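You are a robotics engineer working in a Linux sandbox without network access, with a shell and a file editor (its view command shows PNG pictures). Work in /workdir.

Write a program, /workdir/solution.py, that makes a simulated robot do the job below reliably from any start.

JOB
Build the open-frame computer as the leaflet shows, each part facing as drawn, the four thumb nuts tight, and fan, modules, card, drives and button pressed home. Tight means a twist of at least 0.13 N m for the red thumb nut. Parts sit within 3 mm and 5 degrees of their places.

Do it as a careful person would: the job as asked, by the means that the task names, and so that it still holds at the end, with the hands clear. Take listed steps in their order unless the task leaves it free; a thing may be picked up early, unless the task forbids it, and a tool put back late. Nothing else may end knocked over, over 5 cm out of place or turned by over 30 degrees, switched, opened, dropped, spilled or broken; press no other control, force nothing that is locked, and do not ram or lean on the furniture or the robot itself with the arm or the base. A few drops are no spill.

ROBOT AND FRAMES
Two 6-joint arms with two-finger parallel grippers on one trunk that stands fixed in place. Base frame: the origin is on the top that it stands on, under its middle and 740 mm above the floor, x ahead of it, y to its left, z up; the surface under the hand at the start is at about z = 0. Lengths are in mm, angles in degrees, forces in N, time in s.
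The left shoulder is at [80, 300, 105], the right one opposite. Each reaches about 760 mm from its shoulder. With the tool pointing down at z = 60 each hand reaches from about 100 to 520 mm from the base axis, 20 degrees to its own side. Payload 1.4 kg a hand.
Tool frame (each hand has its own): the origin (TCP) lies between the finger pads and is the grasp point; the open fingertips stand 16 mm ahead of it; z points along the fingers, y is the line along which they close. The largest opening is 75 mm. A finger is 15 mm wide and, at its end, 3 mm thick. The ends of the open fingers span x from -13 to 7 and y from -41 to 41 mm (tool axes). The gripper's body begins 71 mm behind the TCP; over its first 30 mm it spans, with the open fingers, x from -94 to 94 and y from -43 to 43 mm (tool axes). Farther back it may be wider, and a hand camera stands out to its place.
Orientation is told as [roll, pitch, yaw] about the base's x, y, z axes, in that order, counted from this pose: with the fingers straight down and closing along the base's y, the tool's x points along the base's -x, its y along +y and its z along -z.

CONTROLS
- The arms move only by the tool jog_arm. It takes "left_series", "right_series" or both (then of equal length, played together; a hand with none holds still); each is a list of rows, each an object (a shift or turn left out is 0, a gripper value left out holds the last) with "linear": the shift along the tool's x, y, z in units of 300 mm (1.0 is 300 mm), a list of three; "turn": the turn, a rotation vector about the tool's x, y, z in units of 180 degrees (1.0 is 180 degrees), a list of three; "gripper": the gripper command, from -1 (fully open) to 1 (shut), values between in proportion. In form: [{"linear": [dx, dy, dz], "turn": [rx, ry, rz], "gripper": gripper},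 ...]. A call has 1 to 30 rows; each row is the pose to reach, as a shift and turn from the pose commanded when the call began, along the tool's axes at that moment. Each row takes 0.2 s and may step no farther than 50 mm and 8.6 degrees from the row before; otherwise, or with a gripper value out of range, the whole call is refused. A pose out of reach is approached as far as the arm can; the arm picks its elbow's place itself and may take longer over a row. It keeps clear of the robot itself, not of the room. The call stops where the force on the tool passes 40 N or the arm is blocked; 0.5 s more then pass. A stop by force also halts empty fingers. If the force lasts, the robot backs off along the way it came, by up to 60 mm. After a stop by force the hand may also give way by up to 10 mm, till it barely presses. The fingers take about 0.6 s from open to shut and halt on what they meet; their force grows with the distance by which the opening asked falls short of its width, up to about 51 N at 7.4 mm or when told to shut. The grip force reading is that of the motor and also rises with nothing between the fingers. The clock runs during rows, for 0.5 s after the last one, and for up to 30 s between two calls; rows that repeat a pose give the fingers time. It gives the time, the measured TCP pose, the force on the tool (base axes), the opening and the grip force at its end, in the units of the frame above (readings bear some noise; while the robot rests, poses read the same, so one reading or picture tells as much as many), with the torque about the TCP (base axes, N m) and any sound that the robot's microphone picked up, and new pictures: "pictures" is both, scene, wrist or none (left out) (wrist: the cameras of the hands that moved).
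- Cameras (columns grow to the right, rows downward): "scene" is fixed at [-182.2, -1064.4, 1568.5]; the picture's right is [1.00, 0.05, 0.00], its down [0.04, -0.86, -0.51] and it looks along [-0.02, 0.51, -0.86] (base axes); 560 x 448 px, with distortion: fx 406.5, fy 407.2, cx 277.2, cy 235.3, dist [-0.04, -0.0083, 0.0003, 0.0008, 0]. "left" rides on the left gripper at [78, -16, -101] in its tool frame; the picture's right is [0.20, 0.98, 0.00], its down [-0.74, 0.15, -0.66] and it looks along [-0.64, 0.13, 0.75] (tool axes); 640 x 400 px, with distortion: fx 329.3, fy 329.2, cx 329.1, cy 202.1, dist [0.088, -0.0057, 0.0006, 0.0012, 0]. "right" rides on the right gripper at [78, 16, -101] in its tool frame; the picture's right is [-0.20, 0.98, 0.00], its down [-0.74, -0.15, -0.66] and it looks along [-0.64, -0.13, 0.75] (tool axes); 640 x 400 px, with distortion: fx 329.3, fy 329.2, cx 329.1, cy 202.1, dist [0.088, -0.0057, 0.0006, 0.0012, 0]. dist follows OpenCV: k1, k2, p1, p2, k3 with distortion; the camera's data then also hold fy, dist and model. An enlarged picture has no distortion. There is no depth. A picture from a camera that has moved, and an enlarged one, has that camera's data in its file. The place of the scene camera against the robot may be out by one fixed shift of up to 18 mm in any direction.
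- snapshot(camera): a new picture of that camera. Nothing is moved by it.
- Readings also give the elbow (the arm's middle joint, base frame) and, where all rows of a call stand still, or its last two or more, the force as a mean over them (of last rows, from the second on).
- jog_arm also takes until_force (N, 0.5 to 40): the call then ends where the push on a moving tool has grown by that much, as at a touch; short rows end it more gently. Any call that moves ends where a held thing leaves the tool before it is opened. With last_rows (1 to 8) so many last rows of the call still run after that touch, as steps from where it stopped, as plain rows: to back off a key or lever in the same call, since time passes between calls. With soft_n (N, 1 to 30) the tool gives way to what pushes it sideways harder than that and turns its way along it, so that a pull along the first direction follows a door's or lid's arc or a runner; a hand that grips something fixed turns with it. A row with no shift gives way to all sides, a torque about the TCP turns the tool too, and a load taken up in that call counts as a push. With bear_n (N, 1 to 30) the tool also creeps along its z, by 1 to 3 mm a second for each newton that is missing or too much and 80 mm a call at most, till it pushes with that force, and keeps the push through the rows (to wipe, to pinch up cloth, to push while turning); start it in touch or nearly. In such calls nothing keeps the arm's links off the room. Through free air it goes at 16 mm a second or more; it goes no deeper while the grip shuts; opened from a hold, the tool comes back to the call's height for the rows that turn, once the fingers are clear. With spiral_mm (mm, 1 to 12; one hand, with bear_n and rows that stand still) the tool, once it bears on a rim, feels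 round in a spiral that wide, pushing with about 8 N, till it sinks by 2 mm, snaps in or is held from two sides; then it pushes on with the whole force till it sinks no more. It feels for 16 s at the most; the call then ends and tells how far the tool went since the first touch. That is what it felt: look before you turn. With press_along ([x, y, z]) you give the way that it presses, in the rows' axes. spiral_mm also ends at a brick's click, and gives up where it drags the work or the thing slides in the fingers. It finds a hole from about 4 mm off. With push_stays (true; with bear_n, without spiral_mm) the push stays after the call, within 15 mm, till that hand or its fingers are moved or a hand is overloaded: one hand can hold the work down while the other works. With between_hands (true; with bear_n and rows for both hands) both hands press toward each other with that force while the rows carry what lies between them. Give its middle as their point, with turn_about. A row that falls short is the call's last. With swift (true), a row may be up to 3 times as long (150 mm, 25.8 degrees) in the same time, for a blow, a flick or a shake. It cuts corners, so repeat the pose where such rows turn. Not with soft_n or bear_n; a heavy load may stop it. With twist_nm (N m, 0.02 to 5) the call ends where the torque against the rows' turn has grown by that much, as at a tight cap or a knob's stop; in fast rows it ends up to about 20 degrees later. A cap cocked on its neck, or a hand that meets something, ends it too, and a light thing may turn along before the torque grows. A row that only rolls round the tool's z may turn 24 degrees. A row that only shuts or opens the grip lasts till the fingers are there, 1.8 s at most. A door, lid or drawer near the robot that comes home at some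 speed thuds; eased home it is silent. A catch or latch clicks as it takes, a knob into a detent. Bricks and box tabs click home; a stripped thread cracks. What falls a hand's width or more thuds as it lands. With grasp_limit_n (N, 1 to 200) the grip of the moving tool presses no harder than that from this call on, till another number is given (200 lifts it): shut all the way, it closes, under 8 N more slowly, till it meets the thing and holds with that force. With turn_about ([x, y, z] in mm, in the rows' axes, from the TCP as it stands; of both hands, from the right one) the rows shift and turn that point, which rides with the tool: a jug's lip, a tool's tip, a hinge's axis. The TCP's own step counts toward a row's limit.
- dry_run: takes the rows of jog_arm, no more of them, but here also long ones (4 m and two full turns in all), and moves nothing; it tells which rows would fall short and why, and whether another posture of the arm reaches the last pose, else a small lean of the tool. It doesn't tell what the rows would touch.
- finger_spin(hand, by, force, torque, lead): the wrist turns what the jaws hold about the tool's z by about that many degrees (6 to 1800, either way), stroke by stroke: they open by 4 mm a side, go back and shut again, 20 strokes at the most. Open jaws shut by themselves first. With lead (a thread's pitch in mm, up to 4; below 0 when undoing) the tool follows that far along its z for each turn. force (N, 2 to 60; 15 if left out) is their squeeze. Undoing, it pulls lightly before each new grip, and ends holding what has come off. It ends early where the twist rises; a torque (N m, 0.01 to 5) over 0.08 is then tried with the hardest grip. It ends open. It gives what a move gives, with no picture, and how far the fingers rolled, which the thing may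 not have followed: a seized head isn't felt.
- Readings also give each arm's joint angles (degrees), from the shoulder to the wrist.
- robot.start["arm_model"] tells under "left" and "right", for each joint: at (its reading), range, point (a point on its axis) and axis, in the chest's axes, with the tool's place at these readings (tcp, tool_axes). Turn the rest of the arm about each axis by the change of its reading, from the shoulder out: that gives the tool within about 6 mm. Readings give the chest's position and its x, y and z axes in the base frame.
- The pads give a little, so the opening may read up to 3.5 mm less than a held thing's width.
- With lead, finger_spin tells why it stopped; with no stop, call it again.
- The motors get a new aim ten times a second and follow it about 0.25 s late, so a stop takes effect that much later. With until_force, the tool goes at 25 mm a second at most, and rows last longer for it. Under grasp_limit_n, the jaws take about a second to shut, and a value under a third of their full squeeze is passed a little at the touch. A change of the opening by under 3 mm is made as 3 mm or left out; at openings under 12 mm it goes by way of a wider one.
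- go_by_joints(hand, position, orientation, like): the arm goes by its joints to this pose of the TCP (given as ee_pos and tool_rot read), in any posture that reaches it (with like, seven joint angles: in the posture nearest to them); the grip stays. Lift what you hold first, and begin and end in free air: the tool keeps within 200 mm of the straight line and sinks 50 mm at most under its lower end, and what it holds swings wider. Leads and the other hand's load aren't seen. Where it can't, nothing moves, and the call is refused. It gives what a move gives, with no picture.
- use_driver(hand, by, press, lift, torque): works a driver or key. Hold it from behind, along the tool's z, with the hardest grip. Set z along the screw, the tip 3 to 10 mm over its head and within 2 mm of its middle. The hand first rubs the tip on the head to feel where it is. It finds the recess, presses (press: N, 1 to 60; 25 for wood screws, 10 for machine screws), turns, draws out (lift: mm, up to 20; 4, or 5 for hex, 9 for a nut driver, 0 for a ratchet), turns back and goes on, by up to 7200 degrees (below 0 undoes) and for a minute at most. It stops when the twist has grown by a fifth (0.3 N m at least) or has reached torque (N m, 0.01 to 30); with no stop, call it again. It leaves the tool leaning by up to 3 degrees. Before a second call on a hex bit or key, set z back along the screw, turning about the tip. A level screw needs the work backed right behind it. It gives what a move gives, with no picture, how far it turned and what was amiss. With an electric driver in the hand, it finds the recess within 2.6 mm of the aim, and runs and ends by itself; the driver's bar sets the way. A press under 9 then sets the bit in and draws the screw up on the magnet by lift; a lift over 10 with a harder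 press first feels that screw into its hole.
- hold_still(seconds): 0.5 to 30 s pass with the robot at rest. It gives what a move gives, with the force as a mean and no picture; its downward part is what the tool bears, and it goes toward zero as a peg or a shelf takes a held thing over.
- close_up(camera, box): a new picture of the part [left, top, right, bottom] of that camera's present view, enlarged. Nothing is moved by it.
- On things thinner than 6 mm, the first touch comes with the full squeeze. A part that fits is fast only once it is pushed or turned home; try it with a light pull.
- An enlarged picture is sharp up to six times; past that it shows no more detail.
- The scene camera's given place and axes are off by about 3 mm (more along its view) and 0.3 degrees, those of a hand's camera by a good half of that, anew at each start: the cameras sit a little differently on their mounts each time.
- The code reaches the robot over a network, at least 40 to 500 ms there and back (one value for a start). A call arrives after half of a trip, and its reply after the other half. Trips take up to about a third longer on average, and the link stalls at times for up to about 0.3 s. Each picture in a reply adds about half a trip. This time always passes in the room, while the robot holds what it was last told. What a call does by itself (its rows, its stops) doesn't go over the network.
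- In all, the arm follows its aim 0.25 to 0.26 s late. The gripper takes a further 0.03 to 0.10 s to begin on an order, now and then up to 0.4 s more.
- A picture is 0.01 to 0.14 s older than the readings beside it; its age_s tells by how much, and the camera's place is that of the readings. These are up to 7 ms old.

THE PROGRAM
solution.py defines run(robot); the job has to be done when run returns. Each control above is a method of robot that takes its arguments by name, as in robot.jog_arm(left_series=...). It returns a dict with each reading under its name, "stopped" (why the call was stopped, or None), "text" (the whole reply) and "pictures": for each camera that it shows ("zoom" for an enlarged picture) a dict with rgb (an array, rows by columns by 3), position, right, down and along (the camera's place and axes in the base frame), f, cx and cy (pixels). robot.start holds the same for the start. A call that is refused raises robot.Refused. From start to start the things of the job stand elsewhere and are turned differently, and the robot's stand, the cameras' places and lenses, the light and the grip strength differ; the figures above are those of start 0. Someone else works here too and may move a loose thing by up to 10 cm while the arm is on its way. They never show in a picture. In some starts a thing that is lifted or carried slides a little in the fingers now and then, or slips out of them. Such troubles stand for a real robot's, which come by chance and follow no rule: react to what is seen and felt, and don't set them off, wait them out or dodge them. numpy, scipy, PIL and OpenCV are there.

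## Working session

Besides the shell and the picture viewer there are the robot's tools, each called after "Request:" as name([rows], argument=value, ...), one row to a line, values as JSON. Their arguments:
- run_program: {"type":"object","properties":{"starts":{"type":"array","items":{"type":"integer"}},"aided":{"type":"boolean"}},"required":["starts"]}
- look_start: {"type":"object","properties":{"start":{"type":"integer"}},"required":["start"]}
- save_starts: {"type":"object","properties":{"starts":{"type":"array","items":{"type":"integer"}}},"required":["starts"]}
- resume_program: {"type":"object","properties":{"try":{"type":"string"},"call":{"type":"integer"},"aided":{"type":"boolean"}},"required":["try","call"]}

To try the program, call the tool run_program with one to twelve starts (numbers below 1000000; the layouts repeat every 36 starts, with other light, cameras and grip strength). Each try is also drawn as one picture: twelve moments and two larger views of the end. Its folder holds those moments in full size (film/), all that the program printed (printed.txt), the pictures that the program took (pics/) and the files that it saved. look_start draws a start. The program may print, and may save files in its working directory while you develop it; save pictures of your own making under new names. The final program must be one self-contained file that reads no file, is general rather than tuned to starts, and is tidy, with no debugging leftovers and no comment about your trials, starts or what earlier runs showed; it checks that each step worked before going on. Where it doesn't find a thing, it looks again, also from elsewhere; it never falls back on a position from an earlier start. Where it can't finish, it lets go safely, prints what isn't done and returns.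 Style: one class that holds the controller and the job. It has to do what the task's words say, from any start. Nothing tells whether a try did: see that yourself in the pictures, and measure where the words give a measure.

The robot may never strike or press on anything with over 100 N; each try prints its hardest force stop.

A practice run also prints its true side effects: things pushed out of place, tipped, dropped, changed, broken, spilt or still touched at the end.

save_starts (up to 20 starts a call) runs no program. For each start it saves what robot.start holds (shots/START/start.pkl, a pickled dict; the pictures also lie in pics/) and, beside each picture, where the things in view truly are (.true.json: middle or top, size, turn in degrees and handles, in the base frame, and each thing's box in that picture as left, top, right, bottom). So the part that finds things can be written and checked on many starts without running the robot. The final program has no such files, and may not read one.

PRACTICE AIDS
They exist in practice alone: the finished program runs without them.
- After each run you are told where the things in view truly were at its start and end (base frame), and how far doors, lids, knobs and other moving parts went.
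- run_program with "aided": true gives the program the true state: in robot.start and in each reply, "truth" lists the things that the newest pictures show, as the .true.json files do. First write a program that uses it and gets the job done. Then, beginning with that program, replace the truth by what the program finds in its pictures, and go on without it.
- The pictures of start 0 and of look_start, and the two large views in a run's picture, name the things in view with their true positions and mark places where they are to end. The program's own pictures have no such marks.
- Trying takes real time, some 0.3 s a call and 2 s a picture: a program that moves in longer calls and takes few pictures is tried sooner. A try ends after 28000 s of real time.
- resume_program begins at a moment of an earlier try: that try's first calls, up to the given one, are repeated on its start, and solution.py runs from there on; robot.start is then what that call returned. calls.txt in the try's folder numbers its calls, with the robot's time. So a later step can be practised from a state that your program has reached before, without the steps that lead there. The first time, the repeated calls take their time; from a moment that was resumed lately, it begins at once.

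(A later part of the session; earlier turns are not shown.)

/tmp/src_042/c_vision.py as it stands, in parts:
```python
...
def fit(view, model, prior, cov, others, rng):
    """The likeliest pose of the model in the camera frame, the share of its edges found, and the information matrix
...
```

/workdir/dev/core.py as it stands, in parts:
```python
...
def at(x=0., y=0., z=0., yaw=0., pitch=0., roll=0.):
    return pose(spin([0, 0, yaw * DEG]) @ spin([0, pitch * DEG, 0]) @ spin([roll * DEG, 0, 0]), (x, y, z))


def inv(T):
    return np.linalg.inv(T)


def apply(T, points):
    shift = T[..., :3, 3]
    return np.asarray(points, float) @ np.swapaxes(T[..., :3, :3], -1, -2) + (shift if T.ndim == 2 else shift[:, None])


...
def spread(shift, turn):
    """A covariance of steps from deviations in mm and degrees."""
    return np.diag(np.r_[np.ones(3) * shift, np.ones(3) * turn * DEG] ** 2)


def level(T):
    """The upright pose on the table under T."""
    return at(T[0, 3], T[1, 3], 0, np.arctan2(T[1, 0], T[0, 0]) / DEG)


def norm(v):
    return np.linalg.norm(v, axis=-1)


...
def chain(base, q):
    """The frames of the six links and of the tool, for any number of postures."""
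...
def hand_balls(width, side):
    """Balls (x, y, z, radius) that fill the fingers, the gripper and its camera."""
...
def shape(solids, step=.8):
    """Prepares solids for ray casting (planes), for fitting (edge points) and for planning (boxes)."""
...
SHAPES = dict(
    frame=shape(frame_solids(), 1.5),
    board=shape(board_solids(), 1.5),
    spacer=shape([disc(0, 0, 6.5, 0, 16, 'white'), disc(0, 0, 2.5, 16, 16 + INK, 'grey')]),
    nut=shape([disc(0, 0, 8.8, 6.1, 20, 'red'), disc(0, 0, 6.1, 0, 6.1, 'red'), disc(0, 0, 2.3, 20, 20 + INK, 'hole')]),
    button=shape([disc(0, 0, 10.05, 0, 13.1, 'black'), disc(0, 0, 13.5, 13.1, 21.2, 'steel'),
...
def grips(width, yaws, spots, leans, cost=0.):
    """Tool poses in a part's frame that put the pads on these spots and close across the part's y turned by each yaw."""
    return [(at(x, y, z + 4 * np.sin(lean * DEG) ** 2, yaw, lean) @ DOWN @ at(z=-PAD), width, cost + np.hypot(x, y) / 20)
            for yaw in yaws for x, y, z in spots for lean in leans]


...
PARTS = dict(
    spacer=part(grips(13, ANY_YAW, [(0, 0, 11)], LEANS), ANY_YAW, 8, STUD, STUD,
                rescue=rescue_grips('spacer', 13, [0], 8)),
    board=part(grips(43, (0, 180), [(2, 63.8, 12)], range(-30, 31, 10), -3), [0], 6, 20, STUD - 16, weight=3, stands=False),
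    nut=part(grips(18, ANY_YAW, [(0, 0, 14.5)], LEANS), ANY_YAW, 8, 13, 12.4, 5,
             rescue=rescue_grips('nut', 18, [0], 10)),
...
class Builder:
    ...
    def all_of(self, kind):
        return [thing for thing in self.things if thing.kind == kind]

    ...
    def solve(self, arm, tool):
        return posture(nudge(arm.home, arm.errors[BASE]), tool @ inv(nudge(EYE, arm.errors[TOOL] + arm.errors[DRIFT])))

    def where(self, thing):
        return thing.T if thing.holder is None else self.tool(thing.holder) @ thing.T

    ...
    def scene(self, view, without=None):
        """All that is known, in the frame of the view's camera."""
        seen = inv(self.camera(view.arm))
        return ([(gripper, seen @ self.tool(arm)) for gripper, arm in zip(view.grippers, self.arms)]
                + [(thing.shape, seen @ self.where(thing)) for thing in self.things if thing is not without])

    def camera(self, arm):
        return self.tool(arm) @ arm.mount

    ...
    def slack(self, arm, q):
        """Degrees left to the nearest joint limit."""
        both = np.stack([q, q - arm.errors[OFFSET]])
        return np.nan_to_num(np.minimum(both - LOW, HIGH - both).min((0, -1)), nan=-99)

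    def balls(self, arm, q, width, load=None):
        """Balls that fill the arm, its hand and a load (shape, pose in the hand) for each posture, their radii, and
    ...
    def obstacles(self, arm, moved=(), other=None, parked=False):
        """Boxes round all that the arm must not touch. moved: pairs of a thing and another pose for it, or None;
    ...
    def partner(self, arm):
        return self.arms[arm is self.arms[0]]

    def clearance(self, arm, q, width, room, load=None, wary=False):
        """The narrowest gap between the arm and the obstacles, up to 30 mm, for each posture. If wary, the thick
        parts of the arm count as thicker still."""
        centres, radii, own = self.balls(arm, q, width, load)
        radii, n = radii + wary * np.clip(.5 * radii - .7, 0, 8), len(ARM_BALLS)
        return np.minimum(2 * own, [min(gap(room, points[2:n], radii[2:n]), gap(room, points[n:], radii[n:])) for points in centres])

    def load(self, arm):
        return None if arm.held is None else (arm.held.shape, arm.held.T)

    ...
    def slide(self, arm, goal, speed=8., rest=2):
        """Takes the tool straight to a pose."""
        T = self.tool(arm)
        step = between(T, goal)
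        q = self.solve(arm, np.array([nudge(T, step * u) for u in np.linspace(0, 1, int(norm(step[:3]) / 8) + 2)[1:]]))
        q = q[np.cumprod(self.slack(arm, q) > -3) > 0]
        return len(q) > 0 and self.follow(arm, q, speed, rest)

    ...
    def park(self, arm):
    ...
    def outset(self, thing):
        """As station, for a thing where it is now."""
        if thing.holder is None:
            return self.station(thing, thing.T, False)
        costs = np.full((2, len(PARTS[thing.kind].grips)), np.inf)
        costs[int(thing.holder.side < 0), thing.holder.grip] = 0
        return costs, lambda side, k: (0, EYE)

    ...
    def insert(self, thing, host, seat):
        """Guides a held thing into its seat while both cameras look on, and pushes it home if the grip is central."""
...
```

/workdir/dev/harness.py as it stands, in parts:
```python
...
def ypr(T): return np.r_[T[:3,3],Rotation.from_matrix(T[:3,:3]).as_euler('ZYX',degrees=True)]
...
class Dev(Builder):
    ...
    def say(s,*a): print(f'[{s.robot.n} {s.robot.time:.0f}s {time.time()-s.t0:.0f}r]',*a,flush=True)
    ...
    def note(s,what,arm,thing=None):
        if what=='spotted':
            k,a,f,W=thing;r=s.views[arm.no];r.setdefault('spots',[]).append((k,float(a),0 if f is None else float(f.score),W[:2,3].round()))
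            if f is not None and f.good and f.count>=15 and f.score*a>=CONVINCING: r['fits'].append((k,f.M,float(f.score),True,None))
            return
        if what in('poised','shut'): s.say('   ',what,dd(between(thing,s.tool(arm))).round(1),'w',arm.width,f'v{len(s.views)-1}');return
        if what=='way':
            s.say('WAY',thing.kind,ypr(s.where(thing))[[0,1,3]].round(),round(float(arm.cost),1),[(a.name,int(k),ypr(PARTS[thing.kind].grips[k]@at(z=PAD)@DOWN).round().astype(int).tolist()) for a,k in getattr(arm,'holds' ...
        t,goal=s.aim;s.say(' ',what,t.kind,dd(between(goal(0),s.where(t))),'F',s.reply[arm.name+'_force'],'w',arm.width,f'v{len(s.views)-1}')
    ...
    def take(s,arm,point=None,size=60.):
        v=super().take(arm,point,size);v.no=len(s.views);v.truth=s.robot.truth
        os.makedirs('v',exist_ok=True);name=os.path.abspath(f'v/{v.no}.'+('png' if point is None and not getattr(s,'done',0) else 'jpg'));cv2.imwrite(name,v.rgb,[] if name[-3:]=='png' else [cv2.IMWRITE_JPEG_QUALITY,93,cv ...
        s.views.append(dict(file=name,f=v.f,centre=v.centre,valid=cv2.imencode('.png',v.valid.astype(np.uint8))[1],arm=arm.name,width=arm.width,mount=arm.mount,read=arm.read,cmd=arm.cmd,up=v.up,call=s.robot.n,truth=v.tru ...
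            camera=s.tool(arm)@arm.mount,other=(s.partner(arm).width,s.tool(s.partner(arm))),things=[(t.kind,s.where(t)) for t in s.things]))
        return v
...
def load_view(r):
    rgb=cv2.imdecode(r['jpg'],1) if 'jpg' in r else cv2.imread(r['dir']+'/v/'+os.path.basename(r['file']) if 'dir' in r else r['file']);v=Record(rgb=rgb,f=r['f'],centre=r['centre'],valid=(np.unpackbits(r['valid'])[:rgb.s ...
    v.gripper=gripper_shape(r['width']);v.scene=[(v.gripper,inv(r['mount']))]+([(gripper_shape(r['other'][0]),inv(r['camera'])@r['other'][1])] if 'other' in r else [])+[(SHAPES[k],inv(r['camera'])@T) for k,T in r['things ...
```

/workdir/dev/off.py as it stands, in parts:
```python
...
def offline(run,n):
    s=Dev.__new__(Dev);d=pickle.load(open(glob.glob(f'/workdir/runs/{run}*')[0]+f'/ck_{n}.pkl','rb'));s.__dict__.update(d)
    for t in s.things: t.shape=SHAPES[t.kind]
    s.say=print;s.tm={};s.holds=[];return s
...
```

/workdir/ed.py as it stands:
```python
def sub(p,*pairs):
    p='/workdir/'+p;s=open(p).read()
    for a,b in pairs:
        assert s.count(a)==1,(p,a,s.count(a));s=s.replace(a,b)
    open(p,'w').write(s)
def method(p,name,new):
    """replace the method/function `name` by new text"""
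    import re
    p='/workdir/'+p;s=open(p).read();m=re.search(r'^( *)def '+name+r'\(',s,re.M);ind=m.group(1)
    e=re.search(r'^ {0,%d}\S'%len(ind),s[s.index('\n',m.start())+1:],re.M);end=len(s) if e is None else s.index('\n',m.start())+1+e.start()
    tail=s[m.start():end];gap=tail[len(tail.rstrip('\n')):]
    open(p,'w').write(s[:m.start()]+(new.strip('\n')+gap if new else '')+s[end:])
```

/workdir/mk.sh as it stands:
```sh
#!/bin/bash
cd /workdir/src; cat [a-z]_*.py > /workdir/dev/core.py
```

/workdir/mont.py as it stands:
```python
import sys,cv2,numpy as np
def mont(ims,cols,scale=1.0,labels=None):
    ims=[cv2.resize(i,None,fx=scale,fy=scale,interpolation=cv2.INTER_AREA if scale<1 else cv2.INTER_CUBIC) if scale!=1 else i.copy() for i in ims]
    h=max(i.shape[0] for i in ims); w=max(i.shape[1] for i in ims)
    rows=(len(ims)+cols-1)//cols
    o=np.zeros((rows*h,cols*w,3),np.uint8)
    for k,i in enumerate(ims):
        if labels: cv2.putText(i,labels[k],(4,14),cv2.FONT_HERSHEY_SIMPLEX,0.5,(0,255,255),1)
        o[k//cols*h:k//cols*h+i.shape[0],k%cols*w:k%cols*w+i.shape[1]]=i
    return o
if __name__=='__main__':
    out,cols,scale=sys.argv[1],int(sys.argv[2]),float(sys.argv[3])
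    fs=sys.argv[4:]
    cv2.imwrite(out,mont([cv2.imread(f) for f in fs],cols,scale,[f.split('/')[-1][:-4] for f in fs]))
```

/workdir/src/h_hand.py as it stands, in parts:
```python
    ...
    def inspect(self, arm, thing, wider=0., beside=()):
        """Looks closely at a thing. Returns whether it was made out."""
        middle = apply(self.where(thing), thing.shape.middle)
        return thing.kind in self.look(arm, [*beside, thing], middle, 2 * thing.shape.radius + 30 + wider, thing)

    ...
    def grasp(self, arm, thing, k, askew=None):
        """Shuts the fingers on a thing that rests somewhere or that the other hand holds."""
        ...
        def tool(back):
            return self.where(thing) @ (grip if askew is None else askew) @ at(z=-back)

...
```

```bash
cd /workdir; cat cl.py see.py; sed -n '/CHECKPOINT fan/,/CHECKPOINT button/p' runs/045_start80/log.txt | cut -c1-220
```

```text
# cl.py RUN lo hi : calls with force, width
import sys,glob;sys.path.insert(0,'/workdir/dev')
from harness import *
D=pickle.load(open(glob.glob('/workdir/runs/'+sys.argv[1]+'*')[0]+'/log.pkl','rb'))
for c in D['calls']:
    if int(sys.argv[2])<=c['n']<=int(sys.argv[3]):
        for side,a in zip((1,-1),c['arms']):
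            if a['moved']: print(c['n'],'lr'[side<0],ypr(chain(at(60,300*side,105),a['read'])[6]@DOWN).round(1),'F',a['F'],'w',a['w'],a['held'] or '',c['stopped'] or '')
# see.py RUN cols scale ids...  (ids: n, a-b; 'c' prefix picks by call range; plain=1 env hides overlay)
import sys,glob;sys.path.insert(0,'/workdir/dev')
from harness import *
from mont import mont
D=pickle.load(open(glob.glob('/workdir/runs/'+sys.argv[1]+'*')[0]+'/log.pkl','rb'));ids=[];V=D['views']
for a in sys.argv[4:]:
    if a[0]=='c': lo,hi=map(int,a[1:].split('-'));ids+=[i for i,r in enumerate(V) if lo<=r['call']<=hi]
    elif a[0]=='-': ids+=list(range(len(V)))[int(a):]
    else: ids+=list(range(int(a.split('-')[0]),int(a.split('-')[-1])+1))
ims=[];lab=[]
for i in ids:
    r=V[i];v=load_view(r);items=[(SHAPES[f[0]],f[1]) for f in r['fits']] if not os.environ.get('all') else v.scene[1:]
    ims.append(np.ascontiguousarray(overlay(v,[] if os.environ.get('plain') else items,v.scene)[::-1,::-1]));lab.append(f"{i} c{r['call']} {r['arm'][0]} "+' '.join(f"{f[0][:4]}{f[2]:.2f}{'' if f[3] else '!'}" for f in r['fits'][:5]))
cv2.imwrite('/tmp/m.png',mont(ims,int(sys.argv[2]),float(sys.argv[3]),lab))
[1165 1933s 1601r] CHECKPOINT fan
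[1165 1933s 1601r] WAY module [ 550.  481. -104.] 7.4 [('left', 107, [0, 0, 26, 180, -10, 0])] 
[1181 1960s 1613r]     poised [ 0.2 -0.1 -0.8 -0.3 -0.6 -0.1] w 20.9 v305
[1182 1961s 1613r]     shut [ 0.1  0.1 -0.8 -0.3 -0.6  0.1] w 5.9 v305
[1208 1997s 1658r]   settled module [ 0.37  1.66 13.91  0.75 -0.11  0.06] F [-0.1, 0.0, -1.4] w 5.7 v316
[1211 2000s 1662r]   dipped module [ 0.09  0.08  5.5  -1.56  0.38  0.1 ] F [-2.5, 1.5, 5.6] w 5.7 v318
  KEY 1212 heard snap
[1214 2005s 1669r]   down module [-0.05 -0.19  0.02 -2.56  0.57  0.14] F [-0.1, 0.4, 2.5] w 5.7 v320
[1218 2009s 1674r]   released module [ 0.01 -0.09  0.   -3.42  0.13  0.07] F [-0.6, 0.6, -1.5] w 13.7 v322
[1218 2009s 1674r] DONE module est [ 0.01 -0.09  0.   -3.42  0.13  0.07] true [array([ 6.99, -1.18, -0.16, -0.25])] True
[1218 2009s 1674r] CHECKPOINT module
[1218 2009s 1674r] WAY module [ 511.  491. -104.] 6.7 [('left', 107, [0, 0, 26, 180, -10, 0])] 
[1233 2033s 1685r]     poised [ 0.2 -0.8 -1.  -0.2 -0.5  0.2] w 20.7 v326
[1234 2034s 1685r]     shut [ 0.6 -0.9 -1.  -0.2 -0.4  0.3] w 5.7 v326
[1259 2069s 1733r]   settled module [ 1.04  2.01 14.29  0.9   0.79  0.11] F [0.2, -0.4, 0.7] w 5.7 v337
[1262 2072s 1739r]   dipped module [ 0.48 -0.1   5.75 -1.64  1.81 -0.02] F [-2.3, 0.9, 5.6] w 5.7 v339
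  KEY 1263 heard snap
[1265 2077s 1748r]   down module [ 0.04 -0.01 -0.09 -2.58  0.15  0.03] F [-0.1, 0.5, 1.9] w 5.7 v341
[1269 2082s 1755r]   released module [ 0.19 -0.13  0.05 -3.14  0.07  0.06] F [0.0, 0.6, -0.9] w 13.7 v343
[1269 2082s 1755r] DONE module est [ 0.19 -0.13  0.05 -3.14  0.07  0.06] true [array([ 6.86, -1.35, -0.22, -0.17])] True
[1269 2082s 1755r] CHECKPOINT module
[1269 2082s 1762r] WAY card [ 216. -258.  -56.] 16.6 [('right', 134, [0, 18, 58, 90, 0, 0]), ('left', 228, [0, -18, 26, -90, -40, -180]), ('right', 270, [0, 54, 42, -90, 70, -180]), ('left', 102, [0, 0, 58, 90, -10, 0])]
[1283 2109s 1775r]     poised [-0.3 -0.  -0.9  0.1  0.1 -0.1] w 35.9 v347
[1284 2110s 1776r]     shut [-0.1 -0.5 -0.7  0.   0.1 -0. ] w 17.7 v347
[1311 2152s 1799r]     poised [ 0.2  0.3 -1.   0.5  4.9 -0.6] w 35.9 v353
[1312 2153s 1799r]     shut [ 0.1 -1.3 -0.8  0.8  4.7  1.1] w 18.2 v353
card: it is not where it was seen
[1335 2191s 1826r] WAY card [359.  18. -49.] 12.3 [('left', 228, [0, -18, 26, -90, -40, -180]), ('right', 271, [0, 54, 42, 90, -70, 180]), ('left', 98, [0, 0, 58, 90, -30, 0])] 
[1354 2219s 1844r]     poised [ 0.7 -0.2  0.6 -0.3  0.2 -0.1] w 35.9 v364
[1355 2220s 1845r]     shut [ 0.2  0.   0.5 -0.2  0.2 -0.2] w 17.7 v364
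[1376 2252s 1877r]     poised [-0.6  0.5 -0.2  0.2 -0.1  0.1] w 35.5 v371
[1377 2253s 1878r]     shut [-0.6 -0.5  0.1 -0.1 -0.   0.4] w 17.7 v371
[1419 2319s 1965r]   settled card [-0.2   1.97 17.79  0.18 -0.11  0.04] F [0.2, 0.6, 0.5] w 17.7 v385
[1422 2321s 1972r]   dipped card [-0.16 -0.73  7.59 -2.05 -0.35  0.02] F [-4.6, -0.8, 2.8] w 17.7 v387
  KEY 1424 heard snap
[1426 2328s 1984r]   down card [-0.05 -0.53  1.11  0.63 -0.13  0.09] F [0.1, 0.8, -0.4] w 17.7 v389
[1430 2334s 1990r]   released card [-0.37 -0.94  1.26  0.31  0.26  0.17] F [0.1, -0.4, 1.2] w 24.5 v391
[1430 2334s 1990r] DONE card est [-0.37 -0.94  1.26  0.31  0.26  0.17] true [array([ 7.78, -1.41, -0.22, -0.01])] True
[1430 2334s 1990r] CHECKPOINT card
[1430 2334s 1995r] WAY button [ 502.  356. -175.] 1.4 [('left', 84, [0, 0, 22, 90, 0, 0])] 
[1445 2366s 2010r]     poised [ 0.2 -0.5 -0.8  0.1 -1.  -0.2] w 42.6 v395
[1446 2367s 2010r]     shut [ 0.  -0.2 -1.   0.  -0.9 -0.2] w 25.5 v395
[1470 2397s 2037r]   settled button [-0.79  1.45 19.6   0.38 -0.8  -4.53] F [-0.1, -0.1, 0.3] w 25.5 v406
[1473 2400s 2040r]   dipped button [ 0.43 -0.46  4.65 -1.54 -2.55 -4.51] F [-1.6, 1.6, -0.4] w 25.5 v408
  KEY 1475 heard snap
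[1477 2406s 2048r]   down button [-0.21 -0.03  0.01  0.47  0.47  0.38] F [2.0, -0.3, -0.8] w 25.5 v410
[1481 2410s 2051r]   released button [-0.16  0.14  0.07  0.25  0.1   0.39] F [-1.0, 0.2, 0.2] w 34.4 v412
[1481 2410s 2051r] DONE button est [-0.16  0.14  0.07  0.25  0.1   0.39] true [array([ 6.6 , -3.4 , -0.82, 90.81])] True
[1481 2410s 2051r] CHECKPOINT button
```

```bash
cd /workdir; python - <<'EOF'
import pickle
d=pickle.load(open('runs/045_start80/log.pkl','rb'));last=None
for i,v in enumerate(d['views']):
    for t in v['truth'] or []:
        if t['name']=='module stand' and (t['centre'],t['yaw'])!=last: last=(t['centre'],t['yaw']);print(i,v['call'],v['arm'],last,t.get('tilt'))
EOF
```

```text
0 2 left ([530.0, 477.0, 5.0], -104.0) 0
323 1227 left ([532.0, 476.0, 5.0], -104.0) 0
327 1236 left ([531.0, 474.0, 20.0], -104.0) 2
398 1456 right ([208.0, 239.0, 5.0], -90.0) 0
```

```bash
cd /workdir; plain=1 python see.py 045_start80 4 0.6 326-333; python cl.py 045_start80 1228 1246 | cut -c1-150; grep -n "module_stand\|drive_stand\|card_stand" -A1 src/b_shapes.py
```

```text
1229 l [503.1 481.   57.6  79.6 -11.6 -12.4] F [0.4, 0.2, -1.0] w 20.7  
1231 l [508.3 482.8  40.6  80.1 -11.1 -12.7] F [1.0, -0.4, 0.1] w 20.7  
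1233 l [509.2 483.7  40.9  80.  -11.7 -12.6] F [-0.6, 0.0, -0.2] w 20.7  
1234 l [509.2 483.4  40.9  79.9 -11.7 -12.6] F [0.9, -0.5, 1.1] w 5.7  
1235 l [506.9 482.3  55.4  79.8 -11.3 -12.1] F [-3.2, -2.0, -2.5] w 5.7 module 
1239 l [282.7 222.5 104.5  90.6 -10.1  -0.3] F [-0.1, 1.1, 1.1] w 5.7 module 
1240 l [284.6 222.7  95.6  90.8 -10.2  -0.7] F [0.8, 0.1, -0.8] w 5.7 module 
1243 r [204.8  92.7 149.9  58.9 -36.2 -16.3] F [0.3, -1.5, 2.0] w 0.0  
1244 r [204.9  88.6 145.   59.1 -35.4 -16.8] F [0.8, 3.6, 2.3] w 0.0  
195:    module_stand=shape([box(0, 0, 152, 70, 0, 10.5, 'grey')]),
196:    card_stand=shape([box(0, 0, 60, 120, 0, 15, 'grey')]),
197:    drive_stand=shape([box(0, 0, 80, 90, 0, 22, 'grey')]),
198-    board_stand=shape([box(0, 0, 136, 140, 0, 20, 'grey', 0)]),
```

View /tmp/m.png

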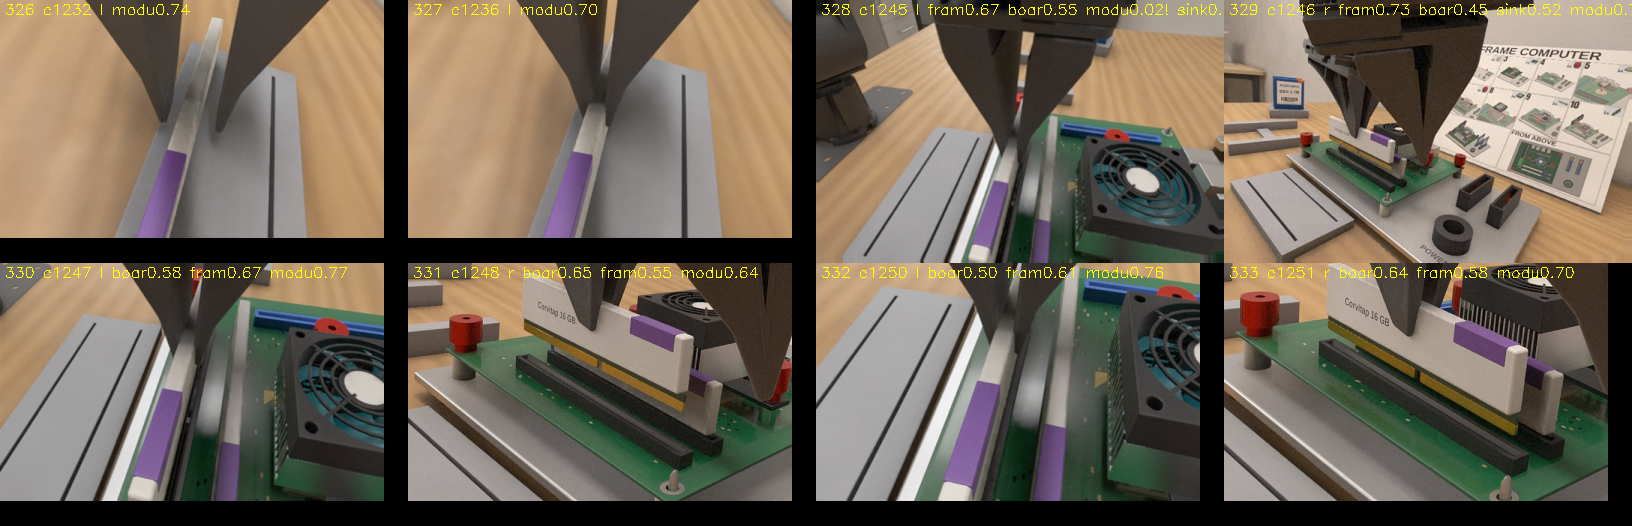

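```bash
cd /workdir; cat > stands.py <<'EOF'
import sys,glob;sys.path.insert(0,'/workdir/dev')
from harness import *
Z={'module stand':5,'card stand':8,'drive stand':11,'chip stand':7,'motherboard rest':10}
for r in sorted(glob.glob('runs/0*/log.pkl')):
    if r.split('/')[1]<sys.argv[1]: continue
    d=pickle.load(open(r,'rb'));first={};out={}
    for i,v in enumerate(d['views']):
        for t in v['truth'] or []:
            n=t['name']
            if n in Z:
                f=first.setdefault(n,t)
                if abs(t['centre'][2]-Z[n])>1.5 or t.get('tilt',0)>2: out.setdefault(n+' up',(i,t['centre'][2],t.get('tilt')))
                m=norm(np.array(t['centre'][:2])-f['centre'][:2]);a=abs((t['yaw']-f['yaw']+180)%360-180)
                if m>12 or a>8: out[n+' moved']=(out.get(n+' moved',(i,))[0],round(m),a)
    if out: print(r.split('/')[1],out)
EOF
python stands.py 030; python - <<'EOF'
import sys,glob;sys.path.insert(0,'/workdir/dev')
from harness import *
d=pickle.load(open('/workdir/runs/045_start80/log.pkl','rb'))
for i in (323,325,326,327):
    v=d['views'][i];print(i,[(k,ypr(T).round(1)) for k,T in v['things'] if 'module' in k and T[0,3]>400],[(t['name'],t['centre'],t.get('tilt')) for t in v['truth'] if 'module' in t['name']])
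EOF
```

```text
031_start21 {'module stand moved': (6, 29, 2.0)}
045_start73 {'module stand moved': (365, 430, 21.0)}
045_start80 {'module stand up': (327, 20.0, 2), 'module stand moved': (398, 400, 14.0)}
323 [('module', array([ 512.5,  490.1,    4. , -103.8,    0.1,    7.8])), ('module_stand', array([ 530.8,  486.1,   -0.5, -103.8,    0.1,   -0. ]))] [('ram module', [511.0, 481.0, 21.0], 8), ('ram module', [305.0, 222.0, 51.0], 4), ('module stand', [532.0, 476.0, 5.0], 0)]
325 [('module', array([ 512.6,  489.7,    4.7, -103.8,   -0.2,    8.4])), ('module_stand', array([ 531. ,  486. ,   -0.4, -103.9,    0.1,    0. ]))] [('ram module', [511.0, 481.0, 21.0], 8), ('ram module', [305.0, 222.0, 51.0], 4), ('module stand', [532.0, 476.0, 5.0], 0)]
326 [('module', array([ 512.6,  489.9,    4.5, -103.7,   -0.1,    8.4])), ('module_stand', array([ 531. ,  486.1,   -0.4, -103.9,    0.1,    0. ]))] [('ram module', [511.0, 481.0, 21.0], 8), ('ram module', [305.0, 222.0, 51.0], 4), ('module stand', [532.0, 476.0, 5.0], 0)]
327 [('module', array([ 512.9,  488.4,   19. , -103.6,    0.7,   11.9])), ('module_stand', array([ 531. ,  486.1,   -0.4, -103.9,    0.1,    0. ]))] [('ram module', [509.0, 480.0, 35.0], 12), ('ram module', [305.0, 222.0, 51.0], 4), ('module stand', [531.0, 474.0, 20.0], 2)]
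```

```bash
cd /workdir; cat dev/off.py; sed -n '/^def fit/,/^$/p' src/c_vision.py; cat > hang.py <<'EOF'
import sys,glob;sys.path.insert(0,'/workdir/dev')
from harness import *
rng=np.random.default_rng(0)
for r in sorted(glob.glob('runs/04[25]*/log.pkl')):
    d=pickle.load(open(r,'rb'));V=d['views'];C=d['calls'];out=[]
    for a,b in zip(C,C[1:]):
        for s in (0,1):
            k=b['arms'][s]['held']
            if k in('module','drive','card') and not a['arms'][s]['held'] and not a['arms'][1-s]['held']:
                i=next(i for i,v in enumerate(V) if v['call']>b['n']);v=V[i]
                if v['call']>b['n']+1: continue
                st=[T for kk,T in v['things'] if kk==k+'_stand']
                if not st: continue
                W=min((T for kk,T in v['things'] if kk==k),key=lambda T:-(T[2,3]>10)*1000+norm(T[:2,3]-st[0][:2,3]))
                if norm(W[:2,3]-st[0][:2,3])>40: continue
                view=load_view(v);back=inv(v['camera']);others=[x for x in view.scene if x[0] is not SHAPES[k+'_stand']]
                fs=[fit(view,SHAPES[k+'_stand'],back@at(z=h)@st[0],spread([3,3,1.5],[1+h/8,1+h/8,2]),others,rng) for h in (0,W[2,3]-4-st[0][2,3])]
                tz=[t['centre'][2] for t in v['truth'] if t['name']==k+' stand']
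                out.append(f"{k[:2]}{i}:"+'/'.join('-' if f is None else f'{f.score:.2f}{"" if f.good else "!"}' for f in fs)+str(tz))
    print(r.split('/')[1][4:],*out)
EOF
python hang.py
```

```text
import sys;sys.path.insert(0,'/workdir/dev')
from harness import *
import glob
def offline(run,n):
    s=Dev.__new__(Dev);d=pickle.load(open(glob.glob(f'/workdir/runs/{run}*')[0]+f'/ck_{n}.pkl','rb'));s.__dict__.update(d)
    for t in s.things: t.shape=SHAPES[t.kind]
    s.say=print;s.tm={};s.holds=[];return s
def gd(kind,k): return ypr(PARTS[kind].grips[k]@at(z=PAD)@DOWN).round().astype(int).tolist()
def fit(view, model, prior, cov, others, rng):
    """The likeliest pose of the model in the camera frame, the share of its edges found, and the information matrix
    and vector that the view gives about a step from that pose."""
    M, stiffness, fine = prior, inv(cov), float(np.clip(view.f / 900, .7, 1.5))
    for attempt in range(6):
        e = visible_edges(view, model, M, others, 250 if attempt < 1 else 400)
        if len(e.u) < 8:
            return None
        J, away, weight = e.J, between(prior, M), e.weight * min(1., 120 / e.weight.sum())
        doubt = np.sqrt(np.percentile(((J @ cov) * J).sum(1), 85))
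        reach = np.clip(2.8 * doubt, 4 * fine, 60 * fine)
        offsets, quality = edge_candidates(view, e, reach, fine if reach < 14 * fine else 2 * fine, 4 if reach < 15 else 7)
        steps, scales = np.zeros((1, 6)), np.geomspace(1.8 * fine, .7 * fine, 6)
        if doubt > 1.2 * fine:
            scale = max(doubt / 5, 1.2 * fine)
            steps = np.r_[steps, 1.2 * rng.standard_normal((int(min(150 * doubt, 2500)), 6)) @ np.linalg.cholesky(cov).T]
            grid = np.linspace(-reach, reach, 61)[:, None]
            table = (quality[:, None] * np.exp(-.5 * ((grid - offsets[:, None]) / scale) ** 2)).max(2) * weight[:, None]
            table[:, [0, -1]] = 0
            cells = np.clip(np.rint((steps @ J.T + reach) * 30 / reach), 0, 60).astype(int)
            merit = table[np.arange(len(J)), cells].sum(1) - .25 * ((steps + away) @ stiffness * (steps + away)).sum(1)
            steps, scales = steps[np.argsort(-merit)[:10]], np.geomspace(1.3 * scale, max(fine, scale / 3), 8)
        slop = .7 * MODEL_ERROR * view.f / e.depth
        for scale in scales:
            errors, variance = offsets - (steps @ J.T)[..., None], scale ** 2 + slop ** 2
            belief = quality * np.exp(-.5 * errors ** 2 / variance[:, None])
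            total = belief.sum(2)
            trust = weight * total / (total + .15) / variance
            info = (J.T * trust[:, None]) @ J
            pull = (trust * (belief * errors).sum(2) / (total + 1e-9)) @ J - (steps + away) @ stiffness
            steps = steps + np.linalg.solve(info + stiffness, pull[..., None])[..., 0]
        best = (belief.max(2) @ weight - .25 * ((steps + away) @ stiffness * (steps + away)).sum(1)).argmax()
        M, moved = nudge(M, steps[best]), J @ steps[best]
        if len(steps) == 1 and np.abs(moved).max() < 1.5 * fine:
            break
        cov = inv(stiffness + info[best] / (30 if len(steps) > 1 else 5))
    found = (quality * np.exp(-.5 * ((offsets - moved[:, None]) / np.hypot(1.1 * fine, slop)[:, None]) ** 2)).max(1)
    seen = (belief * offsets).sum(2)[best] / (total[best] + 1e-9) - moved
    weighted = weighted_slopes(view, e, trust[best])
    step, score, count = between(prior, M), found @ weight / weight.sum(), e.weight.sum()
    return Record(M=M, step=step, info=weighted @ J, pull=weighted @ seen, score=score, count=count,
                  good=score > .33 + 2 / count and step @ stiffness @ step < 60)
Traceback (most recent call last):
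  File "/workdir/hang.py", line 14, in <module>
    W=min((T for kk,T in v['things'] if kk==k),key=lambda T:-(T[2,3]>10)*1000+norm(T[:2,3]-st[0][:2,3]))
  File "/workdir/hang.py", line 14, in <lambda>
    W=min((T for kk,T in v['things'] if kk==k),key=lambda T:-(T[2,3]>10)*1000+norm(T[:2,3]-st[0][:2,3]))
                                                            ^^^^^^^^^^^^
TypeError: The numpy boolean negative, the `-` operator, is not supported, use the `~` operator or the logical_not function instead.
```

```bash
cd /workdir; sed -i 's/-(T\[2,3\]>10)\*1000/-1000*int(T[2,3]>10)/' hang.py; python hang.py
```

```text
start66 mo308:0.69/0.33![5.0] mo331:0.74/0.34![5.0] ca350:0.77/0.33![8.0] dr396:0.75/0.34![11.0] dr447:0.83/0.18![11.0]
start67 mo328:0.76/0.50[] mo349:0.79/0.47[] ca372:0.79/0.18![8.0] dr431:0.80/0.35![11.0] dr452:0.79/0.02![11.0]
start68 mo341:0.74/0.44[5.0] mo398:0.75/0.48[5.0] ca412:0.80/0.52[8.0] dr670:0.74/0.29![11.0] dr701:0.80/0.23![11.0]
start69
start70 mo305:0.74/0.41[] mo324:0.76/0.46[] ca345:0.78/0.34[8.0] dr406:0.71/0.20![11.0] dr425:0.77/0.14![11.0]
start71 mo316:0.73/0.32![5.0] mo335:0.77/0.42[5.0] ca358:0.79/0.29![8.0] dr400:-/0.02![11.0] dr423:-/0.01![11.0]
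start100 mo315:0.81/0.37[5.0] mo336:0.82/0.47[] ca357:0.81/0.49[8.0] dr416:0.77/0.31![11.0] dr441:0.79/0.18![11.0]
start73 mo322:0.60/0.37[5.0] mo345:0.60/0.71[] ca368:0.77/0.34![8.0] dr511:0.76/0.22![11.0] dr530:0.71/0.08![11.0]
start74 mo348:0.76/0.47[] mo369:0.79/0.45[] ca388:0.82/0.57[8.0] dr438:-/0.03![11.0] dr447:-/0.06![11.0]
start80 mo306:0.63/0.63[] mo327:0.30!/0.75[20.0] ca348:0.74/0.33![8.0] dr417:0.77/0.17![11.0] dr442:0.71/0.05![11.0]
start87
start92 mo345:0.81/0.41[5.0] mo364:0.79/0.44[] ca383:0.78/0.31![8.0] dr449:0.80/0.24![11.0] dr459:0.75/0.41[11.0]
```

```bash
cd /workdir; cat > /tmp/e.py <<'EOF'
from ed import *
method('src/h_hand.py','pick','''
    def hangs(self, arm, stand, height):
        """Whether a stand has come up so far with the thing that was drawn out of it."""
        view = self.take(arm, stand.T[:3, 3], 2 * stand.shape.radius + 30)
        fits = [fit(view, stand.shape, inv(self.camera(arm)) @ at(z=z) @ stand.T, spread([3, 3, 1.5], [1 + z / 8, 1 + z / 8, 2]),
                    self.scene(view, stand), self.rng) for z in (0, height)]
        down, up = (0 if found is None else found.score * found.good for found in fits)
        self.note('hangs', arm, (down, up))
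        return up > max(down - .1, .5)

    def pick(self, arm, thing, k):
        """Takes a thing up. A slab is set upright first, or the groove of its light stand jams on it."""
        part = PARTS[thing.kind]
        self.park(self.partner(arm))
        thing.origin = thing.T
        self.grasp(arm, thing, k, self.outset(thing)[1](int(arm.side < 0), k)[1])
        rest = self.where(thing)
        stands = [stand for stand in self.all_of(thing.kind + '_stand')
                  if part.snaps and rest[2, 2] > .9 and norm(stand.T[:3, 3] - rest[:3, 3]) < 40]
        for slant in (0, 4, -4):
            if stands:
                self.slide(arm, at(z=rest[2, 3]) @ level(rest) @ at(**{part.yields: slant}) @ inv(thing.T), 3, 0)
            self.slide(arm, at(z=part.rise + 5) @ self.tool(arm), 6)
            self.inspect(arm, thing)
            if not any(self.hangs(arm, stand, self.where(thing)[2, 3] - rest[2, 3]) for stand in stands):
                break
''')
sub('dev/harness.py',("        if what=='way':","        if what=='hangs': s.say('    stand',np.round(thing,2),ypr(s.where(arm.held)).round(1),'HANGS'*int(thing[1]>max(thing[0]-.1,.5)));return\n        if what=='way':"))
EOF
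python /tmp/e.py; ./mk.sh; awk '/CHECKPOINT spacer/{n++} n>=3' runs/045_start87/log.txt | cut -c1-200 | awk 'NR<=60 || /DONE|WAY|GAVE|: /' | head -110
```

```text
[318 617s 602r] CHECKPOINT spacer
[318 617s 604r] WAY spacer [  69.   11. -137.] 3.6 [('left', 164, [0, 0, 11, 180, 20, 0])] 
[333 648s 614r]     poised [-0.9 -0.3 -0.1 -0.1 -0.8  0.1] w 28.9 v100
[334 649s 615r]     shut [-0.9 -0.5 -0.2 -0.  -0.8 -0. ] w 11.4 v100
[363 700s 653r]   settled spacer [-0.84 -2.36 29.73 -0.75  1.27  0.5 ] F [0.8, 0.1, -1.4] w 11.4 v113
[366 703s 656r]   dipped spacer [-0.09  1.02 18.2   4.36  0.61  0.35] F [0.1, 0.0, -0.3] w 11.4 v115
  KEY 368 left hand out of reach, approached as far as the arm can row 1 (row 1: the arm would meet the robot's body; short by 6.0 mm and 1.0 degrees)
  # 368 left hand out of reach, approached as far as the arm can: row 1 (row 1: the arm would meet the robot's body; short by 6.0 mm and 1.0 degrees)
[370 708s 660r]   down spacer [-0.54  0.16  5.69 -0.29  0.15  0.48] F [0.3, -1.8, 1.6] w 11.4 v117
[390 729s 681r]   settled spacer [-0.33 -3.04 30.32 -1.28  0.83  1.62] F [-0.1, -1.4, 0.4] w 11.4 v129
[393 732s 684r]   dipped spacer [-0.36  0.71 18.11  4.29  0.33  1.38] F [0.4, 0.6, 0.8] w 11.4 v131
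  KEY 395 left hand out of reach, approached as far as the arm can row 1 (row 1: the arm would meet the robot's body; short by 5.0 mm and 1.0 degrees)
  # 395 left hand out of reach, approached as far as the arm can: row 1 (row 1: the arm would meet the robot's body; short by 5.0 mm and 1.0 degrees)
[397 736s 689r]   down spacer [-0.17  0.25  5.68 -0.25  0.31  0.46] F [0.1, -1.8, 1.6] w 11.0 v133
[426 773s 721r]   settled spacer [-0.83 -3.08 31.59 -3.14  1.02  4.48] F [0.2, 0.2, 0.2] w 11.0 v145
[429 776s 725r]   dipped spacer [-0.33  0.81 16.94  3.39 -0.03  4.59] F [-0.1, 1.6, -0.2] w 11.0 v147
  KEY 431 left hand out of reach, approached as far as the arm can row 1 (row 1: the arm would meet the robot's body; short by 3.0 mm and 1.0 degrees)
  # 431 left hand out of reach, approached as far as the arm can: row 1 (row 1: the arm would meet the robot's body; short by 3.0 mm and 1.0 degrees)
[433 781s 730r]   down spacer [-0.56  0.44  5.37  0.17  0.2  -0.1 ] F [1.6, -1.5, 1.2] w 11.0 v149
[451 800s 749r]   settled spacer [-0.66 -2.99 31.51 -1.87  1.04  1.45] F [0.3, -0.4, 0.6] w 11.0 v159
[454 804s 752r]   dipped spacer [ 0.08  0.73 18.08  4.29  0.19  1.68] F [-0.6, 1.1, -0.7] w 11.0 v161
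  KEY 456 left hand out of reach, approached as far as the arm can row 1 (row 1: the arm would meet the robot's body; short by 6.0 mm and 2.0 degrees)
  # 456 left hand out of reach, approached as far as the arm can: row 1 (row 1: the arm would meet the robot's body; short by 6.0 mm and 2.0 degrees)
[458 808s 756r]   down spacer [ 0.01  0.32  6.08 -0.21  0.14 -0.1 ] F [0.3, -0.8, 0.6] w 11.0 v163
[484 840s 781r]   settled spacer [-0.76 -3.59 32.61 -2.83  0.87  2.6 ] F [0.5, -0.1, -0.5] w 11.0 v175
[487 842s 784r]   dipped spacer [-0.51  0.57 17.84  3.88  0.07  2.49] F [0.5, 0.2, -0.6] w 11.0 v177
  KEY 489 left hand out of reach, approached as far as the arm can row 1 (row 1: the arm would meet the robot's body; short by 4.0 mm and 1.0 degrees)
  # 489 left hand out of reach, approached as far as the arm can: row 1 (row 1: the arm would meet the robot's body; short by 4.0 mm and 1.0 degrees)
[491 846s 789r]   down spacer [-0.61  0.44  6.1  -0.06  0.01 -0.08] F [0.3, -2.5, 1.4] w 11.0 v179
spacer: it does not go in
[494 854s 791r] WAY spacer [139. 165.  -1.] 3.3 [('left', 164, [0, 0, 11, 180, 20, 0])] 
[528 905s 823r]   settled spacer [-0.68 -4.12 33.08 -2.76  0.88  4.7 ] F [0.1, 1.2, -1.0] w 11.0 v191
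[531 908s 826r]   dipped spacer [ 0.09  0.71 17.07  4.34 -0.01  4.63] F [1.4, 1.1, -0.5] w 11.0 v193
  KEY 533 left hand out of reach, approached as far as the arm can row 1 (row 1: the arm would meet the robot's body; short by 6.0 mm and 1.0 degrees)
  # 533 left hand out of reach, approached as far as the arm can: row 1 (row 1: the arm would meet the robot's body; short by 6.0 mm and 1.0 degrees)
[535 912s 830r]   down spacer [-0.08 -0.38  5.46 -0.18  0.03 -0.2 ] F [-0.5, -1.5, 1.5] w 11.0 v195
[560 942s 850r]   settled spacer [-0.73 -2.79 30.7  -2.07  0.71  2.71] F [-0.4, -0.3, 0.0] w 11.0 v207
[563 944s 852r]   dipped spacer [-0.26  0.66 18.29  3.65 -0.13  2.59] F [-0.4, -0.1, 0.1] w 11.0 v209
  KEY 565 left hand out of reach, approached as far as the arm can row 1 (row 1: the arm would meet the robot's body; short by 4.0 mm and 1.0 degrees)
  # 565 left hand out of reach, approached as far as the arm can: row 1 (row 1: the arm would meet the robot's body; short by 4.0 mm and 1.0 degrees)
[567 948s 856r]   down spacer [-0.54  0.35  5.72  0.1  -0.17 -0.1 ] F [0.6, 0.0, 1.2] w 11.0 v211
[590 976s 883r]   settled spacer [-0.83 -2.6  30.63 -1.76  0.7   1.97] F [-0.5, -1.8, -0.2] w 11.0 v223
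[593 980s 886r]   dipped spacer [-0.36  0.78 17.54  3.91 -0.17  1.84] F [1.2, 0.6, -1.0] w 11.0 v225
  KEY 595 left hand out of reach, approached as far as the arm can row 1 (row 1: the arm would meet the robot's body; short by 4.0 mm and 1.0 degrees)
  # 595 left hand out of reach, approached as far as the arm can: row 1 (row 1: the arm would meet the robot's body; short by 4.0 mm and 1.0 degrees)
[597 984s 890r]   down spacer [-0.41 -0.52  5.38 -0.06  0.18 -0.05] F [-0.4, -2.0, 1.8] w 11.0 v227
[614 1002s 908r]   settled spacer [-0.77 -3.57 32.04 -2.18  0.35  1.65] F [0.3, -0.7, -0.1] w 11.0 v237
[617 1006s 912r]   dipped spacer [-0.33  0.99 17.8   4.17 -0.55  1.85] F [-0.5, 0.9, -0.4] w 11.0 v239
  KEY 619 left hand out of reach, approached as far as the arm can row 2 (row 2: the arm would meet the robot's body; short by 8.0 mm and 2.0 degrees)
  # 619 left hand out of reach, approached as far as the arm can: row 2 (row 2: the arm would meet the robot's body; short by 8.0 mm and 2.0 degrees)
[621 1010s 916r]   down spacer [-0.13  0.26  6.26  0.15 -0.05 -0.13] F [-1.1, -0.3, 2.0] w 11.0 v241
[641 1031s 935r]   settled spacer [-0.92 -3.12 30.87 -1.98  0.61  2.3 ] F [0.1, -0.4, 0.5] w 11.0 v253
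[644 1034s 938r]   dipped spacer [-0.43  1.02 18.07  3.81 -0.27  2.36] F [0.2, 0.0, -0.2] w 11.0 v255
  KEY 646 left hand out of reach, approached as far as the arm can row 1 (row 1: the arm would meet the robot's body; short by 5.0 mm and 1.0 degrees)
  # 646 left hand out of reach, approached as far as the arm can: row 1 (row 1: the arm would meet the robot's body; short by 5.0 mm and 1.0 degrees)
[648 1039s 942r]   down spacer [-0.26  0.38  5.64 -0.04  0.08 -0.03] F [-2.0, -1.1, 1.5] w 11.0 v257
spacer: it does not go in
[651 1046s 946r] WAY spacer [138. 164.  -1.] 5.3 [('left', 164, [0, 0, 11, 180, 20, 0])] 
[689 1101s 984r]   settled spacer [-0.41 -2.71 30.68 -0.91  0.75  1.12] F [0.1, 1.3, -1.0] w 11.0 v269
[692 1104s 988r]   dipped spacer [-0.12  0.69 17.1   4.91  0.21  0.99] F [0.8, 0.4, -0.7] w 11.0 v271
  KEY 694 left hand out of reach, approached as far as the arm can row 1 (row 1: the arm would meet the robot's body; short by 6.0 mm and 2.0 degrees)
  # 694 left hand out of reach, approached as far as the arm can: row 1 (row 1: the arm would meet the robot's body; short by 6.0 mm and 2.0 degrees)
  KEY 722 left hand out of reach, approached as far as the arm can row 1 (row 1: the arm would meet the robot's body; short by 5.0 mm and 1.0 degrees)
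  # 722 left hand out of reach, approached as far as the arm can: row 1 (row 1: the arm would meet the robot's body; short by 5.0 mm and 1.0 degrees)
  KEY 753 left hand out of reach, approached as far as the arm can row 2 (row 2: the arm would meet the robot's body; short by 6.0 mm and 1.0 degrees)
  # 753 left hand out of reach, approached as far as the arm can: row 2 (row 2: the arm would meet the robot's body; short by 6.0 mm and 1.0 degrees)
  KEY 777 left hand out of reach, approached as far as the arm can row 1 (row 1: the arm would meet the robot's body; short by 4.0 mm and 1.0 degrees)
  # 777 left hand out of reach, approached as far as the arm can: row 1 (row 1: the arm would meet the robot's body; short by 4.0 mm and 1.0 degrees)
  KEY 805 left hand out of reach, approached as far as the arm can row 2 (row 2: the arm would meet the robot's body; short by 4.0 mm and 1.0 degrees)
  # 805 left hand out of reach, approached as far as the arm can: row 2 (row 2: the arm would meet the robot's body; short by 4.0 mm and 1.0 degrees)
  KEY 806 left hand out of reach, approached as far as the arm can row 1 (row 1: the arm would meet the robot's body; short by 9.0 mm and 1.0 degrees)
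  # 806 left hand out of reach, approached as far as the arm can: row 1 (row 1: the arm would meet the robot's body; short by 9.0 mm and 1.0 degrees)
spacer: it does not go in
[811 1236s 1094r] WAY spacer [137. 167.   0.] 7.3 [('left', 164, [0, 0, 11, 180, 20, 0])] 
[862 1314s 1150r] DONE spacer est [-0.23  0.34  0.21  0.34  0.38 -0.17] true [array([   1.64,    6.05,    0.21, -157.44])] False
[862 1314s 1150r] WAY board [175. 506. -89.] 1.9 [('left', 10, [2, 64, 12, 180, 0, 0])] 
[929 1425s 1238r] DONE board est [ 0.55 -0.27  0.96 -0.03  0.06 -0.21] true [array([ 1.72,  4.58, -0.07, -0.47])] False
[929 1425s 1256r] WAY nut [350. 233.  83.] 2.1 [('left', 163, [0, 0, 15, 180, 10, 0])] 
nut: there is no room to turn it
nut: there is no room to turn it
nut: there is no room to turn it
nut: there is no room to turn it
nut: there is no room to turn it
nut: there is no room to turn it
nut: there is no room to turn it
nut: there is no room to turn it
nut: there is no room to turn it
nut: there is no room to turn it
nut: there is no room to turn it
nut: there is no room to turn it
[1035 1614s 1358r] GAVE UP nut est [ 0.36 -0.09  4.07 -0.46 -0.33  1.48] true [array([ 0.96,  4.68,  3.61, 24.76])] False
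[1043 1633s 1364r] times {'go_by_joints': 67, 'close_up': 223, 'jog_arm': 457, 'dry_run': 15, 'snapshot': 56, 'route': 14, 'fit': 133}
```

```bash
cd /workdir; ls runs/045_start87/ck*; cat > /tmp/t.py <<'EOF'
import sys;sys.path.insert(0,'/workdir/dev')
from off import *
b=offline('045_start87',1035)
nut=b.current;host=b.all_of('board')[0];seat=host.T@STEPS[5][2];print(ypr(seat),ypr(host.T@STEPS[6][2]))
for arm in b.arms:
    room=b.obstacles(arm,[(nut,None)],parked=True)
    for lean in range(-60,61,10):
        tools=np.array([T for T,_,_ in grips(18,range(360,0,-6),[(0,0,14.5)],[lean])]);q=b.solve(arm,seat@tools)
        s1=b.slack(arm,q);s2=b.slack(arm,b.solve(arm,at(z=25)@seat@tools));o=''
        for k in range(60):
            if s1[k]<4: o+='.'
            elif s2[k]<4: o+=','
            else:
                own=b.balls(arm,q[k],NUT_OPENING)[2][0];c=b.clearance(arm,q[k],NUT_OPENING,room,wary=True)[0];c2=b.clearance(arm,q[k],NUT_OPENING,room)[0]
                o+='o' if own<.25 else '#' if c>.5 else 'w' if c2>.5 else 'x'
        print(arm.name[0],f'{lean:4d}',o)
D=pickle.load(open('/workdir/runs/045_start87/log.pkl','rb'));arm=b.arms[0]
for c in D['calls']:
    if c['n'] in(365,367,368,395,431,456,858,857,856,855,854,853,852,851,1000,1010):
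        a=c['arms'][0];q=a['read']+arm.errors[OFFSET];told=chain(EYE,a['read'][None]);hand=hand_balls(11,1);X=apply(inv(told[:,1])@told[:,6],hand[:,:3]);fl=apply(arm.home@told[:,6],[(-44,0,-90),(-44,0,-128)])
        print(c['n'],a['read'].round(),ypr(chain(arm.home,a['read'])[6]@DOWN).round(),((norm(X-np.clip(X,0,[0,0,264]))-hand[:,3]).min(1)-52).round(1),(norm(fl-np.clip(fl,[-20,0,0],[-20,0,165])).min(1)-100).round(1),((inv(told[:,0])@told[:,4])[:,0,3]/2-30).round(1))
EOF
python /tmp/t.py
```

```text
runs/045_start87/ck_1035.pkl
runs/045_start87/ck_146.pkl
runs/045_start87/ck_204.pkl
runs/045_start87/ck_254.pkl
runs/045_start87/ck_318.pkl
runs/045_start87/ck_862.pkl
runs/045_start87/ck_929.pkl
[136.32 354.95  34.39 -89.76   0.09   0.04] [291.72 167.    34.2  -89.76   0.09   0.04]
l  -60 ............................................................
l  -50 ............................................................
l  -40 .................................,,,oo....oo,,,.............
l  -30 ..........................,,,,oooooooooooooooooooo,,,,......
l  -20 .......................,,,oooooooooooooooooooooooooooo,,,...
l  -10 ....................,,ooooooooooooooooooooooooooooooooooo,,,
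l    0 ,,,..............,,,oooooooooooo#ooooooooooooooooooooooooooo
l   10 ,,,,...........,,,,oooooooooo####ooooooooooooooooooooooooooo
l   20 ,,,,............,,,ooooooooo#####ooooooooooooooooooooooooooo
l   30 o,,,...........,,,,ooooooo########oooooooooooooooooooooooooo
l   40 oo,,,,..........,,ooooooo######,,,,,,,,,,,,,,,,,,ooooooooooo
l   50 oooo,,,,,........ooooooo###,,,,,,,,,,,....,,,,,,,,,,oooooooo
l   60 ooooooooo.........oooooxx,,,,,,.................,,,,,,oooooo
r  -60 .........................xxxxxxxxxxxxx,.....................
r  -50 ............................,,xxxx,.........................
r  -40 ............................................................
r  -30 ............................................................
r  -20 ............................................................
r  -10 ............................................................
r    0 ............................................................
r   10 ............................................................
r   20 ............................................................
r   30 ............................................................
r   40 ............................................................
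r   50 ............................................................
r   60 ............................................................
367 [-98. -28.  59.  59.  19.  82.] [ 136.  158.   44. -180.   19.    2.] [9.3] [78.] [38.8]
368 [-98. -28.  59.  58.  19.  82.] [ 135.  158.   43. -180.   19.    2.] [8.8] [78.] [38.6]
395 [-98. -27.  59.  58.  19.  82.] [ 135.  158.   43. -180.   19.    2.] [9.3] [77.8] [38.9]
431 [-98. -27.  59.  58.  19.  82.] [135. 158.  43. 180.  19.   2.] [8.7] [78.] [38.7]
456 [-98. -28.  60.  58.  19.  82.] [136. 158.  44. 180.  19.   2.] [8.3] [78.9] [38.1]
851 [-83. -30.  52.  65.   8.  87.] [ 143.  160.   65. -170.    7.    3.] [24.2] [88.4] [41.5]
854 [-81. -31.  55.  63.   6. 100.] [143. 158.  53. 180.   6.   2.] [11.7] [94.7] [38.6]
855 [-81. -30.  56.  62.   6.  99.] [143. 158.  47. 179.   6.   2.] [10.3] [93.3] [39.1]
856 [-82. -30.  56.  61.   6.  99.] [143. 158.  47. 179.   7.   2.] [10.1] [93.] [38.9]
1000 [ 59. -15.  33.  87.  -3. -31.] [139. 375. 119.  91.  14.   6.] [25.4] [371.4] [62.2]
1010 [ 59. -13.  25.  87.  -3. -30.] [155. 402. 140.  90.   9.   2.] [55.2] [396.5] [69.7]
```

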